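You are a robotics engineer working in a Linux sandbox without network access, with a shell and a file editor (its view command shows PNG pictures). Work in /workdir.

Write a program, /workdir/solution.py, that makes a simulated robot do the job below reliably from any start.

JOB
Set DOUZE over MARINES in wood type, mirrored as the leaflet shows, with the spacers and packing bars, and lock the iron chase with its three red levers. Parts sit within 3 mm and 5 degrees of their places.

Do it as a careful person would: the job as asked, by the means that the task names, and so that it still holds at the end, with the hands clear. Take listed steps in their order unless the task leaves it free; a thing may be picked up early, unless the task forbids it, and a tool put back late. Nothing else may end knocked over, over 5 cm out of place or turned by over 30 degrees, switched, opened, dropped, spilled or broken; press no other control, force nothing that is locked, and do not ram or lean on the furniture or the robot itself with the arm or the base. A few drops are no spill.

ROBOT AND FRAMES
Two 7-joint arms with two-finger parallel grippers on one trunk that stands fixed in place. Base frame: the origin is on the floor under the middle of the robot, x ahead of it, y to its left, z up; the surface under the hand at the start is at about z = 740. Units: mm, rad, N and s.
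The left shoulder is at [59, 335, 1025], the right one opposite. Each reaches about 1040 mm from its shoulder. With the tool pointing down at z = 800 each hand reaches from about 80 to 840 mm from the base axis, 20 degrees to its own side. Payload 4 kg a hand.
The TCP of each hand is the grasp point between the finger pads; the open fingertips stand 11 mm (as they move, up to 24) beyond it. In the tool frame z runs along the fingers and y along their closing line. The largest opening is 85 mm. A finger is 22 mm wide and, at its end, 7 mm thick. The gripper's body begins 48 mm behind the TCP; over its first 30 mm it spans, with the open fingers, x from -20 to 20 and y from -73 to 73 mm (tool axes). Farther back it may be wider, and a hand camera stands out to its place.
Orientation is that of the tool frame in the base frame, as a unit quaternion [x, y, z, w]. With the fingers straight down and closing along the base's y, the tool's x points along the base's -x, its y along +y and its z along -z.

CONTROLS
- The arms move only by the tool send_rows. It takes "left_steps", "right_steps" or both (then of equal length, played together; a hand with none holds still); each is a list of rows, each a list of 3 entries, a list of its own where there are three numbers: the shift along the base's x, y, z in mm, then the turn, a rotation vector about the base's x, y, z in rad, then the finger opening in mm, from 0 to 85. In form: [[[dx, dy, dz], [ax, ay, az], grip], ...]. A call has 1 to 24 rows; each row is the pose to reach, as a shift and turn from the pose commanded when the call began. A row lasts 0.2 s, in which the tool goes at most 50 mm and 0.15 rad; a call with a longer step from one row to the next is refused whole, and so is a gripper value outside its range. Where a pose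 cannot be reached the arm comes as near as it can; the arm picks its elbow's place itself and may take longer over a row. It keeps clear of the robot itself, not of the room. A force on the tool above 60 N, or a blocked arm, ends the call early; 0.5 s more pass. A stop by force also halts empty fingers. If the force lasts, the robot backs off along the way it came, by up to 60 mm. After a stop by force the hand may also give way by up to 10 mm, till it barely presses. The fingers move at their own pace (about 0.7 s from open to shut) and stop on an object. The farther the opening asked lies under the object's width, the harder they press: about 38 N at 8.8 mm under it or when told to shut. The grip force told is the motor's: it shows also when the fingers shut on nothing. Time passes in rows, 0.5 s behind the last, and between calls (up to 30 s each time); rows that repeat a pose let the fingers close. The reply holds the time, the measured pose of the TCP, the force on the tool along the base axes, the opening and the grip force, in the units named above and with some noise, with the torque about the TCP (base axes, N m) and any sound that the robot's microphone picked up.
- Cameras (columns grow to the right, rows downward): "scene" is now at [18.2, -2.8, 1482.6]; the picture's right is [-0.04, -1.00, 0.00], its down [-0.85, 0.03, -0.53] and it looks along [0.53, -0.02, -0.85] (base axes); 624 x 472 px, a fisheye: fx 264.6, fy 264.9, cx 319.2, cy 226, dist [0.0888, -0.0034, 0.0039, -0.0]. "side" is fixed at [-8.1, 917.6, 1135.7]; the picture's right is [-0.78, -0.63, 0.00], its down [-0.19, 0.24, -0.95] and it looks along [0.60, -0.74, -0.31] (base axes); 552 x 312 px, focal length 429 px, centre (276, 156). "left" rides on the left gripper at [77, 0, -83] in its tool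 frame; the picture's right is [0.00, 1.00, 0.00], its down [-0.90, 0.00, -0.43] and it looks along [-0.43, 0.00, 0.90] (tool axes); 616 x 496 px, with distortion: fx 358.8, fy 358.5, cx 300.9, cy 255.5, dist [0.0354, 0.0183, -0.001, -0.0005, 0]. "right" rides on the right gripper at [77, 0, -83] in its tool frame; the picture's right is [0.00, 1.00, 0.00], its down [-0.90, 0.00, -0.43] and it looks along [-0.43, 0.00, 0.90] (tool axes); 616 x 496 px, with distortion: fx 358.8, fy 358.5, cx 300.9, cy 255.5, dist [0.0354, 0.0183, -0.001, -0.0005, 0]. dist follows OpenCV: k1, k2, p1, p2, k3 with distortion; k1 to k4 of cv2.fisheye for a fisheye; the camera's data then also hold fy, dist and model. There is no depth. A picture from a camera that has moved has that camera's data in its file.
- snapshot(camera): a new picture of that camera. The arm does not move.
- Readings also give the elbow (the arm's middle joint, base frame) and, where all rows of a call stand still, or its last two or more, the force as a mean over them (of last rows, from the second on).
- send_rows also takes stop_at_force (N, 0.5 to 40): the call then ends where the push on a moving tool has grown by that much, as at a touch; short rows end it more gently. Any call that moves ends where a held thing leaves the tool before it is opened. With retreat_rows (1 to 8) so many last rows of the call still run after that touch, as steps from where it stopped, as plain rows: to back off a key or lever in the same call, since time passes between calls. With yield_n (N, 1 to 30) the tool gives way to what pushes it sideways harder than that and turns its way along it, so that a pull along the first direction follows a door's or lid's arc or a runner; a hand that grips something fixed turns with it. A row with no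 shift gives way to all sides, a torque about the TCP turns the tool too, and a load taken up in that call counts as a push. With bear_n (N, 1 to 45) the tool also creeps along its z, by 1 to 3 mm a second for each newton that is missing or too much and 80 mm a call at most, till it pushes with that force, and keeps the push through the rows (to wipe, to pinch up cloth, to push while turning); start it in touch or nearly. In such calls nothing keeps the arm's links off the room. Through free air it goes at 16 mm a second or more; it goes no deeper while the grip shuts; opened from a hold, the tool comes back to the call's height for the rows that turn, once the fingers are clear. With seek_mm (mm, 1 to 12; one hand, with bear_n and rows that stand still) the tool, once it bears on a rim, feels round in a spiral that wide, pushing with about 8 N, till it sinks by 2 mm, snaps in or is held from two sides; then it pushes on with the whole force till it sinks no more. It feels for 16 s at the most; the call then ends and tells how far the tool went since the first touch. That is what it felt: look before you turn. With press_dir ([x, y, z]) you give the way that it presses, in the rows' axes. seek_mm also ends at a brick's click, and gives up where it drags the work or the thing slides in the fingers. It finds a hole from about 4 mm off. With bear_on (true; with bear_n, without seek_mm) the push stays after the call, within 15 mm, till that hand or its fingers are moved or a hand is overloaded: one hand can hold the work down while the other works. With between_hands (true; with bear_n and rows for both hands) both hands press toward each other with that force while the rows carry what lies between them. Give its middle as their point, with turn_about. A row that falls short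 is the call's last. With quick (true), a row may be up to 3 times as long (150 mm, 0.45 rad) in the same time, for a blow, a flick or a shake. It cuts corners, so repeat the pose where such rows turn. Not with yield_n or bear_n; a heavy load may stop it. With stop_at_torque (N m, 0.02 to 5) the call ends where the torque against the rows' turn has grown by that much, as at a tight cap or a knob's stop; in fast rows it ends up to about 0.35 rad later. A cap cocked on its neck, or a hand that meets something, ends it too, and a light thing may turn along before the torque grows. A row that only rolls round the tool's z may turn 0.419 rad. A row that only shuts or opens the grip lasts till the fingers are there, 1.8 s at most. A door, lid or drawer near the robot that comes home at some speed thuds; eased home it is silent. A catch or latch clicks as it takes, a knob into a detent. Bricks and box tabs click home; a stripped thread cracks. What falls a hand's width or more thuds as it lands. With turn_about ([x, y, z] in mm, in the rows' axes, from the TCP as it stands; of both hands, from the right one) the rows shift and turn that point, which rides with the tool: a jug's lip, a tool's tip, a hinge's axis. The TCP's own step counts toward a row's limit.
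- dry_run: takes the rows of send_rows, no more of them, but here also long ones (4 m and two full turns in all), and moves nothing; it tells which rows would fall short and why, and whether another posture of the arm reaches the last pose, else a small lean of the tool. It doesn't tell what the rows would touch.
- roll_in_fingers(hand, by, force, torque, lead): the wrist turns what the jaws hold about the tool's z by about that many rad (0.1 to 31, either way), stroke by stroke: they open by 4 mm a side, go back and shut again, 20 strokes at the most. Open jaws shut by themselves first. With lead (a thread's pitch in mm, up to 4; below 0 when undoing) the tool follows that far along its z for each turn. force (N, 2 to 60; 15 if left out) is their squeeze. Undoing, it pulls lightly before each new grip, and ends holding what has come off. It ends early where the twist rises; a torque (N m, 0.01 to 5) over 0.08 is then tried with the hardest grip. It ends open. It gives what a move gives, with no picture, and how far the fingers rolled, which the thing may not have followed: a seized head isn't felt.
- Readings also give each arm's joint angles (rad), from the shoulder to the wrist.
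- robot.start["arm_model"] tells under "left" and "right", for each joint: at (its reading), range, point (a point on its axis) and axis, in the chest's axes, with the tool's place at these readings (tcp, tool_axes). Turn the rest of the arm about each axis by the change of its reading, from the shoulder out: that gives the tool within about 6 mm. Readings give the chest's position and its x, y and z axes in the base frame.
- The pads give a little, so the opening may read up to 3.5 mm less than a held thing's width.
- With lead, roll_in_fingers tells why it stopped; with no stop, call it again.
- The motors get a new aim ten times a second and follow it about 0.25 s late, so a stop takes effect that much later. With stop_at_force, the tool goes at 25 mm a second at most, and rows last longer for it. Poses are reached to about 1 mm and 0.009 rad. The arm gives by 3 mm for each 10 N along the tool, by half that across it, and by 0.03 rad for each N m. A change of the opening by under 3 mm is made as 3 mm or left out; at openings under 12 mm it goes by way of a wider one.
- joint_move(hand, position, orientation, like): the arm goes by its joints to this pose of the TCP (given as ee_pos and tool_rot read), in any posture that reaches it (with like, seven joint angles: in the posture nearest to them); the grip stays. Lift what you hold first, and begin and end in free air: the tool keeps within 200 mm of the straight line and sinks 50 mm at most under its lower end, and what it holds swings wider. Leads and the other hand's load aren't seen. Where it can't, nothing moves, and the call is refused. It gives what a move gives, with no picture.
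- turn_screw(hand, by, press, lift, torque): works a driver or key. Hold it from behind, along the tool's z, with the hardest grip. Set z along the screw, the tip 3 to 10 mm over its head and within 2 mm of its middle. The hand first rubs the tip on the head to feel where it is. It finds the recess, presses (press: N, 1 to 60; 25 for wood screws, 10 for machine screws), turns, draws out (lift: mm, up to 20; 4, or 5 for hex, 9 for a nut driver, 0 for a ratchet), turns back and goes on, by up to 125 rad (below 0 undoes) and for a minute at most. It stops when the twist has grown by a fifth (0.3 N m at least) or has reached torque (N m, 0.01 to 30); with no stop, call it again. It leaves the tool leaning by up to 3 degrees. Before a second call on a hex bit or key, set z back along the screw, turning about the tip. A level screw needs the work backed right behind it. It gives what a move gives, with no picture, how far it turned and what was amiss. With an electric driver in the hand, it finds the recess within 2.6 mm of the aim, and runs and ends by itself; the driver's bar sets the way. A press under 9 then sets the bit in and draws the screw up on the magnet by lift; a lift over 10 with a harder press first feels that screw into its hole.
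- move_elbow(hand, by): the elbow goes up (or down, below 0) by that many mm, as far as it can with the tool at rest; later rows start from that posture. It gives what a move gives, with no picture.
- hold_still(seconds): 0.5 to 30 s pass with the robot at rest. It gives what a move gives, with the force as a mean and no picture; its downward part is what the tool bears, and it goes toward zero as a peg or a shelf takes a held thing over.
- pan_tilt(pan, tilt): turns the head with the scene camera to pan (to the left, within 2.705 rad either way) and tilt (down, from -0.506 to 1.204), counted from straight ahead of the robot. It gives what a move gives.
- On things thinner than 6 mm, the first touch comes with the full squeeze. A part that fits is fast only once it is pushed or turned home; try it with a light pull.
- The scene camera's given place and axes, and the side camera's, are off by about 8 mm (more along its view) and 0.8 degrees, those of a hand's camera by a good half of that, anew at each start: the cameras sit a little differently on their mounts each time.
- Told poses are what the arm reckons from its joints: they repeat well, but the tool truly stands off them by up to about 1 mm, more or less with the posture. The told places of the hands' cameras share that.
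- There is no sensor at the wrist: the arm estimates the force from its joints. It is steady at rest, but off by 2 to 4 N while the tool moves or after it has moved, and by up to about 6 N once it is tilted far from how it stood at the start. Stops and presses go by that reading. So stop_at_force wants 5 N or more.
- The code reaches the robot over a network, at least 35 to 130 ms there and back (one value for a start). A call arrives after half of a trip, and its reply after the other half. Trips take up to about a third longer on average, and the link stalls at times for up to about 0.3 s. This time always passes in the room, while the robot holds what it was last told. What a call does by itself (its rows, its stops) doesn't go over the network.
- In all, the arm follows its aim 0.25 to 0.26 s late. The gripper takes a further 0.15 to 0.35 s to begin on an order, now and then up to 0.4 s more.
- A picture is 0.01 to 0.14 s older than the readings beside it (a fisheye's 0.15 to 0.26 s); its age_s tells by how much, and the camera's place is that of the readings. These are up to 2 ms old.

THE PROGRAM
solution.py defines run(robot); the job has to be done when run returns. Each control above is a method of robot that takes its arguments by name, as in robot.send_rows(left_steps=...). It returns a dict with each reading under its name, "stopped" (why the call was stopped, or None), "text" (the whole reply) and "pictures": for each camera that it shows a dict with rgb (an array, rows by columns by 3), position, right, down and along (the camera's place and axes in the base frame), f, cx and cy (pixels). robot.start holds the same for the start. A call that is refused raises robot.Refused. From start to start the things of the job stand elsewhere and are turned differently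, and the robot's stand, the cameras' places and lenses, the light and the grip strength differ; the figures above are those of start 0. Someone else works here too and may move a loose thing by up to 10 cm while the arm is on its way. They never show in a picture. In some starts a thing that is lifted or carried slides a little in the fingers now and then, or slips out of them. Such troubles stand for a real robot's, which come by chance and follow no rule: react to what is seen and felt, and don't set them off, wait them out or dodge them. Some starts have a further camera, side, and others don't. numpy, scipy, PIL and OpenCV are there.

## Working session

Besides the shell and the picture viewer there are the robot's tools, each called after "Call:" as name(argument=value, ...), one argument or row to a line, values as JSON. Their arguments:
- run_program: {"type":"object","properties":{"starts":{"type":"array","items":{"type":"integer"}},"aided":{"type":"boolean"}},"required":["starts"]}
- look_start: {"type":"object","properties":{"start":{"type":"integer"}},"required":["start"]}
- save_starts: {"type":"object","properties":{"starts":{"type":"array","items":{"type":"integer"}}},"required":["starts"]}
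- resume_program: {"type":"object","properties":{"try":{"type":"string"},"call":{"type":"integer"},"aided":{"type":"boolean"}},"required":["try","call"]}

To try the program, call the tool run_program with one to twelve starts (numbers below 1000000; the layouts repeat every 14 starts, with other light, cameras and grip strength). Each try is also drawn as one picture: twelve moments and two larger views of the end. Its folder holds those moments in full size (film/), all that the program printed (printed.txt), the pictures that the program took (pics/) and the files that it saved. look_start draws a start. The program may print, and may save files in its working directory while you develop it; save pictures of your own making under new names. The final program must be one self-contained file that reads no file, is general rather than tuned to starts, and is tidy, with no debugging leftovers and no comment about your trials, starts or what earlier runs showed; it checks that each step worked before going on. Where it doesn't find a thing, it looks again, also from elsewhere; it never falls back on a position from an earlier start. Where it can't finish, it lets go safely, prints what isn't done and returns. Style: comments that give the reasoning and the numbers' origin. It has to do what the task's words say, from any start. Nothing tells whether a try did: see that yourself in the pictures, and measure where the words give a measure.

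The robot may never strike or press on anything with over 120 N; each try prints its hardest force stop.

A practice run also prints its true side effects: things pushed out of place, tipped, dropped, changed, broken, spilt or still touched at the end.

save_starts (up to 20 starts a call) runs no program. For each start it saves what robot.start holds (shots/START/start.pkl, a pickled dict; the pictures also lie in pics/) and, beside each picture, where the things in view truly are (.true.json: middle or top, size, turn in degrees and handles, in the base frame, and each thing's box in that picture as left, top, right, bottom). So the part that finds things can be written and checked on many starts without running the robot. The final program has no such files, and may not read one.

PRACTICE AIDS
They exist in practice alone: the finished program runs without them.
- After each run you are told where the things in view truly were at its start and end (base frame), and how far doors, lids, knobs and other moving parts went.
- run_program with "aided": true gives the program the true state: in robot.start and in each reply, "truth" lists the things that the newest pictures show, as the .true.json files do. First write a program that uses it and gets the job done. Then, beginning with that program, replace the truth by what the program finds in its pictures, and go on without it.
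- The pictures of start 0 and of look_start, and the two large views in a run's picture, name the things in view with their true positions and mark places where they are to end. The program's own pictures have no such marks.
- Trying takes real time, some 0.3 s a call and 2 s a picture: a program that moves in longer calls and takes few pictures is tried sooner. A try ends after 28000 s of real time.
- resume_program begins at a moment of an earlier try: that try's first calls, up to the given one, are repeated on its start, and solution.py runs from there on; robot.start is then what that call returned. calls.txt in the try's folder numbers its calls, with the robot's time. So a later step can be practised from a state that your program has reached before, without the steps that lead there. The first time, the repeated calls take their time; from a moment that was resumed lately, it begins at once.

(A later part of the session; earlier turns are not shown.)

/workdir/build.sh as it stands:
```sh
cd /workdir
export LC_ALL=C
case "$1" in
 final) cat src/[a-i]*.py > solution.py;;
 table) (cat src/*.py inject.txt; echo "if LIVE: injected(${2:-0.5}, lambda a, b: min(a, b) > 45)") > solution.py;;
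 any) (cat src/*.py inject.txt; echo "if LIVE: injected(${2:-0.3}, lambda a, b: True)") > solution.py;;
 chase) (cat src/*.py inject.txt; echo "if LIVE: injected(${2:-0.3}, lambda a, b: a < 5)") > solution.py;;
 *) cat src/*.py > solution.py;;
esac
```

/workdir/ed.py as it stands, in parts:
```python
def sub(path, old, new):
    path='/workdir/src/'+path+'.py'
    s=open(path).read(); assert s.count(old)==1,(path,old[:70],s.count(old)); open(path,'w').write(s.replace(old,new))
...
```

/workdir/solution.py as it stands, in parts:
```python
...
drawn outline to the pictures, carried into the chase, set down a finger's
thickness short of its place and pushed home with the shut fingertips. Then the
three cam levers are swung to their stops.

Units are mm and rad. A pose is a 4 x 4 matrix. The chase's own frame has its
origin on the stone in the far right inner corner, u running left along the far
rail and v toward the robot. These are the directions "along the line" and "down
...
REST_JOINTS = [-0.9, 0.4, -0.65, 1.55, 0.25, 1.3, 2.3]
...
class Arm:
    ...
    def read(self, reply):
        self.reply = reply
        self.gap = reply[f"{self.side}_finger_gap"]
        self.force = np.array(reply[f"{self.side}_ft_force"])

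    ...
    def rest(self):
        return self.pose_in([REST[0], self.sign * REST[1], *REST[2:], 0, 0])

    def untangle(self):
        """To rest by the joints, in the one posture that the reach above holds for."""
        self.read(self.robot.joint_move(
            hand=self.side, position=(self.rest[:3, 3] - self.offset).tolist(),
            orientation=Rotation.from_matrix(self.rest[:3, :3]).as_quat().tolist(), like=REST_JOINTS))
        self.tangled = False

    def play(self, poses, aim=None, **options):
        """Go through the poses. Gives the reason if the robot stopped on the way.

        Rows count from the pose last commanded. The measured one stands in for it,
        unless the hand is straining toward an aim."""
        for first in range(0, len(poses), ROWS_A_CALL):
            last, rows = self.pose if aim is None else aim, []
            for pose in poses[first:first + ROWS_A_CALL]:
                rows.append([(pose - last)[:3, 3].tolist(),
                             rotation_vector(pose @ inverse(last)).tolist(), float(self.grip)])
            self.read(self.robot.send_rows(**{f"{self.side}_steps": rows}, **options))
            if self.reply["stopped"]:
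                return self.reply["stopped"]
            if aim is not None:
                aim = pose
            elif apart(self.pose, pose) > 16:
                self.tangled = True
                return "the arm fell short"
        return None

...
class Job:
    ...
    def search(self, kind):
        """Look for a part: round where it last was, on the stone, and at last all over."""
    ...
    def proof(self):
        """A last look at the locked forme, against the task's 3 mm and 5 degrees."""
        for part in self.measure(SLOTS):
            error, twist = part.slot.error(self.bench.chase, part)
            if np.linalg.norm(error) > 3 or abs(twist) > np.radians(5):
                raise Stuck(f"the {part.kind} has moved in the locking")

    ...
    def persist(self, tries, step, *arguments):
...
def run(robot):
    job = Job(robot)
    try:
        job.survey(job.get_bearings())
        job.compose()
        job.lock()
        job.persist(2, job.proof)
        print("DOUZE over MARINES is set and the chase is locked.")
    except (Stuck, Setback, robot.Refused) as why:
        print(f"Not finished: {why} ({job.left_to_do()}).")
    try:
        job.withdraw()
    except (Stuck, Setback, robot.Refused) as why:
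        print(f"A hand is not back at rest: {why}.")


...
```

View /workdir/v/a.png

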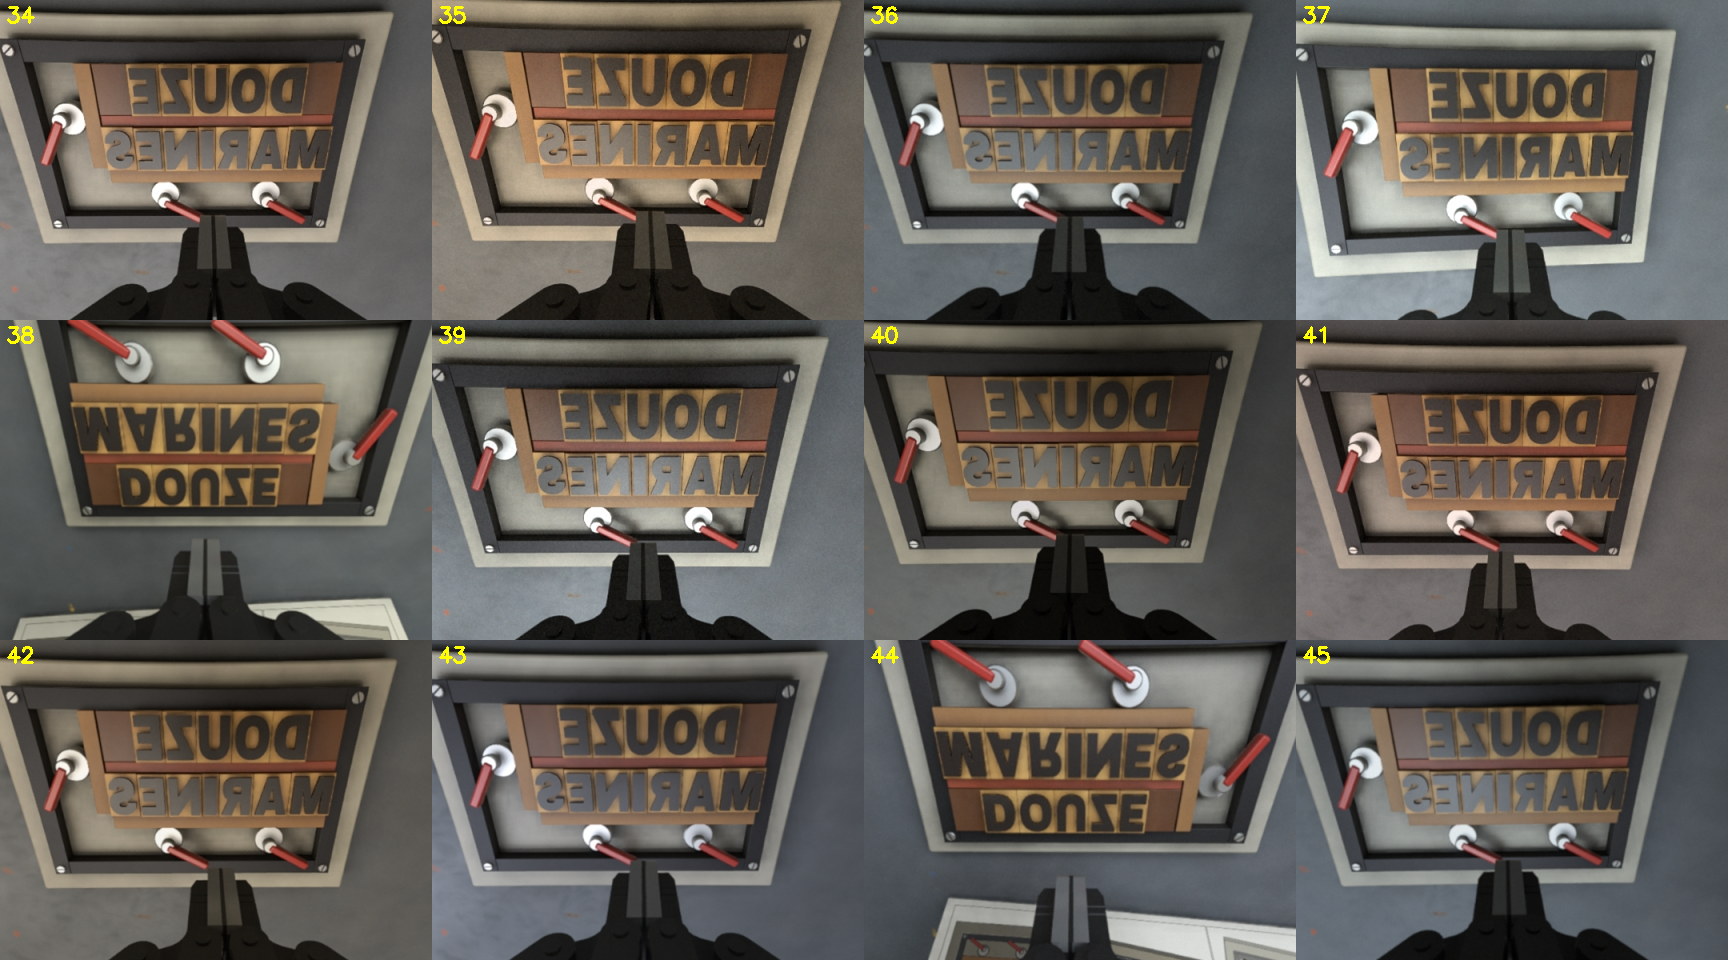

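```bash
cd /workdir && export OMP_NUM_THREADS=1 && rm -rf src_019 && cp -r src src_019 && cat ed.py && python - <<'E'
from ed import *
sub('a_head','''thickness short of its place and pushed home with the shut fingertips. Then the
three cam levers are swung to their stops.
''','''thickness short of its place and pushed home with the shut fingertips. Then the
three cam levers are swung to their stops. Each step is checked by a picture, by
the fingers' opening or by touch. A part that has been moved or has slipped out is
looked for, turned upright again if it has fallen over, and set anew.
''')
sub('f_arm','''        """To rest by the joints, in the one posture that the reach above holds for."""
        self.read(self.robot.joint_move(
            hand=self.side, position=(self.rest[:3, 3] - self.offset).tolist(),
            orientation=Rotation.from_matrix(self.rest[:3, :3]).as_quat().tolist(), like=REST_JOINTS))
        self.tangled = False
''','''        """To rest by the joints, in the one posture that the reach above holds for. If there
        is no such way from here, it is tried again after the next setback."""
        with contextlib.suppress(self.robot.Refused):
            self.read(self.robot.joint_move(
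                hand=self.side, position=(self.rest[:3, 3] - self.offset).tolist(),
                orientation=Rotation.from_matrix(self.rest[:3, :3]).as_quat().tolist(),
                like=REST_JOINTS))
            self.tangled = False
''')
sub('f_arm','''            self.read(self.robot.send_rows(**{f"{self.side}_steps": rows}, **options))
''','''            try:
                self.read(self.robot.send_rows(**{f"{self.side}_steps": rows}, **options))
            except self.robot.Refused:
                return "the rows were refused"
''')
sub('i_job','job.persist(2, job.proof)','job.proof()')
E
sh build.sh final && python - <<'E'
import ast,re,collections
src=open('solution.py').read(); L=src.splitlines()
print(len(L),'lines; >100:',sum(len(l)>100 for l in L))
for i,l in enumerate(L):
    if len(l)>104: print(i+1,len(l),l.strip()[:70])
t=ast.parse(src)
words=collections.Counter(re.findall(r'[A-Za-z_]\w*',src))
defs=[n.name for n in ast.walk(t) if isinstance(n,(ast.FunctionDef,ast.ClassDef))]+[x.id for n in t.body if isinstance(n,ast.Assign) for tg in n.targets for x in ast.walk(tg) if isinstance(x,ast.Name)]+[ (a.asname or a.name) for n in t.body if isinstance(n,(ast.Import,ast.ImportFrom)) for a in n.names]
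used=collections.Counter([n.id for n in ast.walk(t) if isinstance(n,ast.Name) and isinstance(n.ctx,ast.Load)]+[n.attr for n in ast.walk(t) if isinstance(n,ast.Attribute) and isinstance(n.ctx,ast.Load)])
print('unused',[d for d in defs if not used[d]])
print('unused attrs',{n.attr for n in ast.walk(t) if isinstance(n,ast.Attribute) and isinstance(n.ctx,ast.Store) and not used[n.attr]})
for f in ast.walk(t):
    if isinstance(f,ast.FunctionDef):
        ld={n.id for n in ast.walk(f) if isinstance(n,ast.Name) and isinstance(n.ctx,ast.Load)}
        st={n.id for n in ast.walk(f) if isinstance(n,ast.Name) and isinstance(n.ctx,ast.Store)}|{a.arg for a in f.args.args}
        if st-ld-{'_','self','cls'}: print(f.name,st-ld-{'_','self','cls'})
print([l.strip() for l in L if re.search(r'\b(trial|tries|start \d|earlier run|debug|open\(|print\()',l)])
E
```

```text
def sub(path, old, new):
    path='/workdir/src/'+path+'.py'
    s=open(path).read(); assert s.count(old)==1,(path,old[:70],s.count(old)); open(path,'w').write(s.replace(old,new))
def cut(path, start, end, new):
    path='/workdir/src/'+path+'.py'
    s=open(path).read(); assert s.count(start)==1,(path,start,s.count(start)); a=s.index(start); b=s.index(end,a) if end else len(s)
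    open(path,'w').write(s[:a]+new+s[b:])
2408 lines; >100: 54
670 105 (length, width, 24), seen_from=view.remoteness(spot) if whole else np.
683 106 grid = np.stack(np.meshgrid(*[(np.arange(n) + 0.5) / n - 0.5 for n in 
685 106 areas.append(np.ones_like(grid) * side * np.eye(3)[axis] * np.prod(siz
733 107 seen, free = (cv2.resize(np.float32(image), None, fx=0.5, fy=0.5, inte
758 110 facing = (areas @ np.float32(toward / np.linalg.norm(toward, axis=1)[:
774 109 for spread, grain, kept in ((6, 7.0, 600), (5, 6.0, 400), (4, 5.0, 200
776 112 scale = spread * random.uniform(0, 1, (len(places), 1)) * (np.arange(l
782 110 gains = np.concatenate([self.gains(kind, places[piece], turns[piece], 
871 107 core = np.array(list(itertools.product(np.linspace(16, 36, 9), (-2.5, 
991 105 for view, (_, good, pixels, across) in zip(views, edges)] + [values / 
1003 106 return (*unpack(values), min(np.bincount(close, minlength=4) / (np.bin
1177 107 corners = [np.r_[min(end[0], radius), end[1], end[2] + lift, end[3:]] 
1470 105 fingers, closing = apply(turn(*np.cross(UP, closing) * cant) @ turn(*c
1531 112 and hand_room(bench, shift(*option.sidle) @ option.place, option.relea
1555 110 for arm in arms if arm.reaches(pick, place, raised(pick, HOVER), raise
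2045 107 grid = middle + np.array(list(itertools.product(range(-360, 361, 90), 
2153 107 among_cams = "bar" in slot.kind and self.bench.floor_under(landed.cent
2189 108 seen = next((box for box in self.bench.loose if box.kind == part.kind 
2251 107 2.0 if error[1 - axis] < 6 else -1.0) for _, part, axis, error in faul
2257 110 part.at(part.slot.pose(chase)) if part.slot in slots else part for par
2286 113 elif checked != len(missing) < len(SLOTS) and (not slot or "bar" in sl
2312 110 return [pose_at(angle) for angle in np.linspace(start, end, int(abs(en
2391 105 levers = sum(not (self.bench and self.bench.chase.locked(index)) for i
unused ['run', '__init__', '__init__', '__init__', '__init__', '__init__', '__init__', '__init__']
unused attrs set()
['def persist(self, tries, step, *arguments):', 'for attempt in range(tries):', 'if attempt == tries - 1:', 'print("DOUZE over MARINES is set and the chase is locked.")', 'print(f"Not finished: {why} ({job.left_to_do()}).")', 'print(f"A hand is not back at rest: {why}.")']
```

```bash
cd /workdir && cp solution.py /tmp/before.py && awk 'length>100{print FILENAME":"FNR":"$0}' src/[a-i]*.py | sed 's/^src\///'
```

```text
d_vision.py:148:            cv2.fillPoly(canvas, [np.int32(np.round(16 * p)) for p in pixels], float(shade), shift=4)
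d_vision.py:293:        best = max(best, *(match(view, part_at(letter, block.pose @ turn(z=yaw)), others, (1.5, 0.4))
d_vision.py:358:        part, score = read_letter(view, corner[0] + column, corner[1] + row, floor, [*known, *found])
d_vision.py:368:    edge = cv2.erode(view.plan(shown, [*corner[:2], floor + 10], shape), np.ones((11, 11), np.uint8),
d_vision.py:379:        guesses = plain_guesses(view, spot, length, np.radians(degrees), floor, upset) if whole else []
d_vision.py:386:                              (length, width, 24), seen_from=view.remoteness(spot) if whole else np.inf))
dz_hunt.py:12:        grid = np.stack(np.meshgrid(*[(np.arange(n) + 0.5) / n - 0.5 for n in counts]), -1).reshape(-1, 3)
dz_hunt.py:14:        areas.append(np.ones_like(grid) * side * np.eye(3)[axis] * np.prod(size) / size[axis] / len(grid))
dz_hunt.py:62:            seen, free = (cv2.resize(np.float32(image), None, fx=0.5, fy=0.5, interpolation=cv2.INTER_AREA)
dz_hunt.py:71:        under = lookup(self.heights, points[..., :2] + (places - self.spot + self.REACH)[:, None, :2])
dz_hunt.py:87:            facing = (areas @ np.float32(toward / np.linalg.norm(toward, axis=1)[:, None])[..., None])[..., 0]
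dz_hunt.py:103:        for spread, grain, kept in ((6, 7.0, 600), (5, 6.0, 400), (4, 5.0, 200), (3, 4.0, 100), (2, 3.0, 60),
dz_hunt.py:105:            scale = spread * random.uniform(0, 1, (len(places), 1)) * (np.arange(len(places)) % 25 > 0)[:, None]
dz_hunt.py:111:            gains = np.concatenate([self.gains(kind, places[piece], turns[piece], grain) for piece in pieces])
e_chase.py:24:        lights = [cv2.GaussianBlur(view.light, (0, 0), 0.4 * step[0] * view.pixels_per_mm(guess[:3, 3]))
e_chase.py:83:        core = np.array(list(itertools.product(np.linspace(16, 36, 9), (-2.5, 0, 2.5), [LEVER_TOP - 2.5])))
e_chase.py:98:                span("post", frame, *[(-POST_RADIUS, POST_RADIUS)] * 2, (0, LEVER_TOP), POST_RADIUS)]
e_chase.py:106:            ((-w, u + w), (-w, 0)), ((-w, u + w), (v, v + w)), ((-w, 0), (0, v)), ((u, u + w), (0, v)))]
e_chase.py:116:        points = frame_round((0, LEAFLET_SLOPE), (-LEAFLET_WIDTH / 2, LEAFLET_WIDTH / 2), 0, margin)[0]
e_chase.py:189:        slope = np.gradient(sum(view.sample(grey, lines + k * along) for k in (-1.5, 0, 1.5)), axis=1)
e_chase.py:203:                               for view, (_, good, pixels, across) in zip(views, edges)] + [values / 10])
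e_chase.py:215:    return (*unpack(values), min(np.bincount(close, minlength=4) / (np.bincount(shown, minlength=4) + 5)))
f_arm.py:121:            if min(self.shoulder[1] + wrist[1], self.elbow(pose, swivel)[1]) < self.wall + ARM_GIRTH:
f_arm.py:160:            corners = [np.r_[min(end[0], radius), end[1], end[2] + lift, end[3:]] for end in (first, last)]
g_bench.py:57:        return [box for box in self.things(without) if box.kind not in ("stone", "rail", "cam", "post")]
h_plan.py:34:        return np.array({"short bar": (5.5, 2.0), "long bar": (2.0, 5.5)}.get(self.kind, (2.0, 2.0)))
h_plan.py:120:    fingers, closing = apply(turn(*np.cross(UP, closing) * cant) @ turn(*closing * lean), [-UP, closing])
h_plan.py:160:        rooms.append((hand_room(bench, transfer.pick, opening, bench.floor_under(transfer.part.centre)),
h_plan.py:181:                    and hand_room(bench, shift(*option.sidle) @ option.place, option.release, floor, part) > 1.5
h_plan.py:197:            place = grasp(landed, flip * chase.pose[:3, axis], grip * chase.pose[:3, 1 - axis], lean)
h_plan.py:205:                        for arm in arms if arm.reaches(pick, place, raised(pick, HOVER), raised(place, LIFT))]
h_plan.py:226:                         STEEP_LEANS, ((0, 0), (0.6, 0), (-0.6, 0), (1, 0), (-1, 0), (0, 0.5), (0, 1)),
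h_plan.py:234:        slant = (width + PAD_WIDTH * abs(np.sin(skew))) / np.cos(skew) - width + 12 * abs(np.sin(cant))
h_plan.py:248:    spots = middle + np.array(list(itertools.product(range(-290, -59, 23), range(-400, 401, 25), [0])))
h_plan.py:251:    order = np.argsort(np.maximum(wanted - room, 0) + np.linalg.norm(spots - part.centre, axis=1) / 40
h_plan.py:270:        place = shift(*spot + UP * resting.height / 2) @ turn(z=yaw) @ shift(*-resting.centre) @ hand
h_plan.py:316:    for give, flip, closing in itertools.product(grips(bench, arms, part, 0.3), (0, np.pi), (1, -1)):
h_plan.py:323:        pick = inverse(level) @ raised(grasp(bar.at(level @ bar.pose), closing * np.array([0, 1.0, 0]),
h_plan.py:370:            if staging(bench.without(other), part) and (transfer := plan_shifting(bench, arms, other)):
i_job.py:67:                    cost = (3 * max(slant, 0.3) + abs(lean) + 0.5 * abs(there[1]) + 2 * outside.any()
i_job.py:126:                    (165, 220, 220, 50), (205, 240, 0, 110), (245, 220, 230, 100), (280, 240, 60, 70))
i_job.py:128:            apply(chase.pose, [u, v, 0]), distance, arms=[arm], yaws=[arm.sign * np.radians(degrees)]))]
i_job.py:154:        if np.linalg.norm(found[0].middle - found[1].middle) > 7:      # each arm is true to 2 mm or so
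i_job.py:244:            rummage_at([*sorted(strays(), key=lambda spot: np.linalg.norm(spot - focus))[:2], focus])
i_job.py:248:        grid = middle + np.array(list(itertools.product(range(-360, 361, 90), range(-600, 601, 100), [0])))
i_job.py:356:            among_cams = "bar" in slot.kind and self.bench.floor_under(landed.centre) == self.bench.stone_z
i_job.py:392:        seen = next((box for box in self.bench.loose if box.kind == part.kind and overlap(box, part)), None)
i_job.py:454:                                 2.0 if error[1 - axis] < 6 else -1.0) for _, part, axis, error in faults):
i_job.py:460:                       part.at(part.slot.pose(chase)) if part.slot in slots else part for part in bench.parts]
i_job.py:489:                elif checked != len(missing) < len(SLOTS) and (not slot or "bar" in slot.kind or setbacks[slot]):
i_job.py:515:            return [pose_at(angle) for angle in np.linspace(start, end, int(abs(end - start) / 0.09) + 2)[1:]]
i_job.py:518:            here, there = (complex(*apply(pivot, pose[:3, 3])[:2]) for pose in (arm.pose, pose_at(aim)))
i_job.py:538:        levers = [chase.lever(index, turned) for index in range(len(LEVERS)) for turned in (0, 1, 2)]
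i_job.py:594:        levers = sum(not (self.bench and self.bench.chase.locked(index)) for index in range(len(LEVERS)))
```

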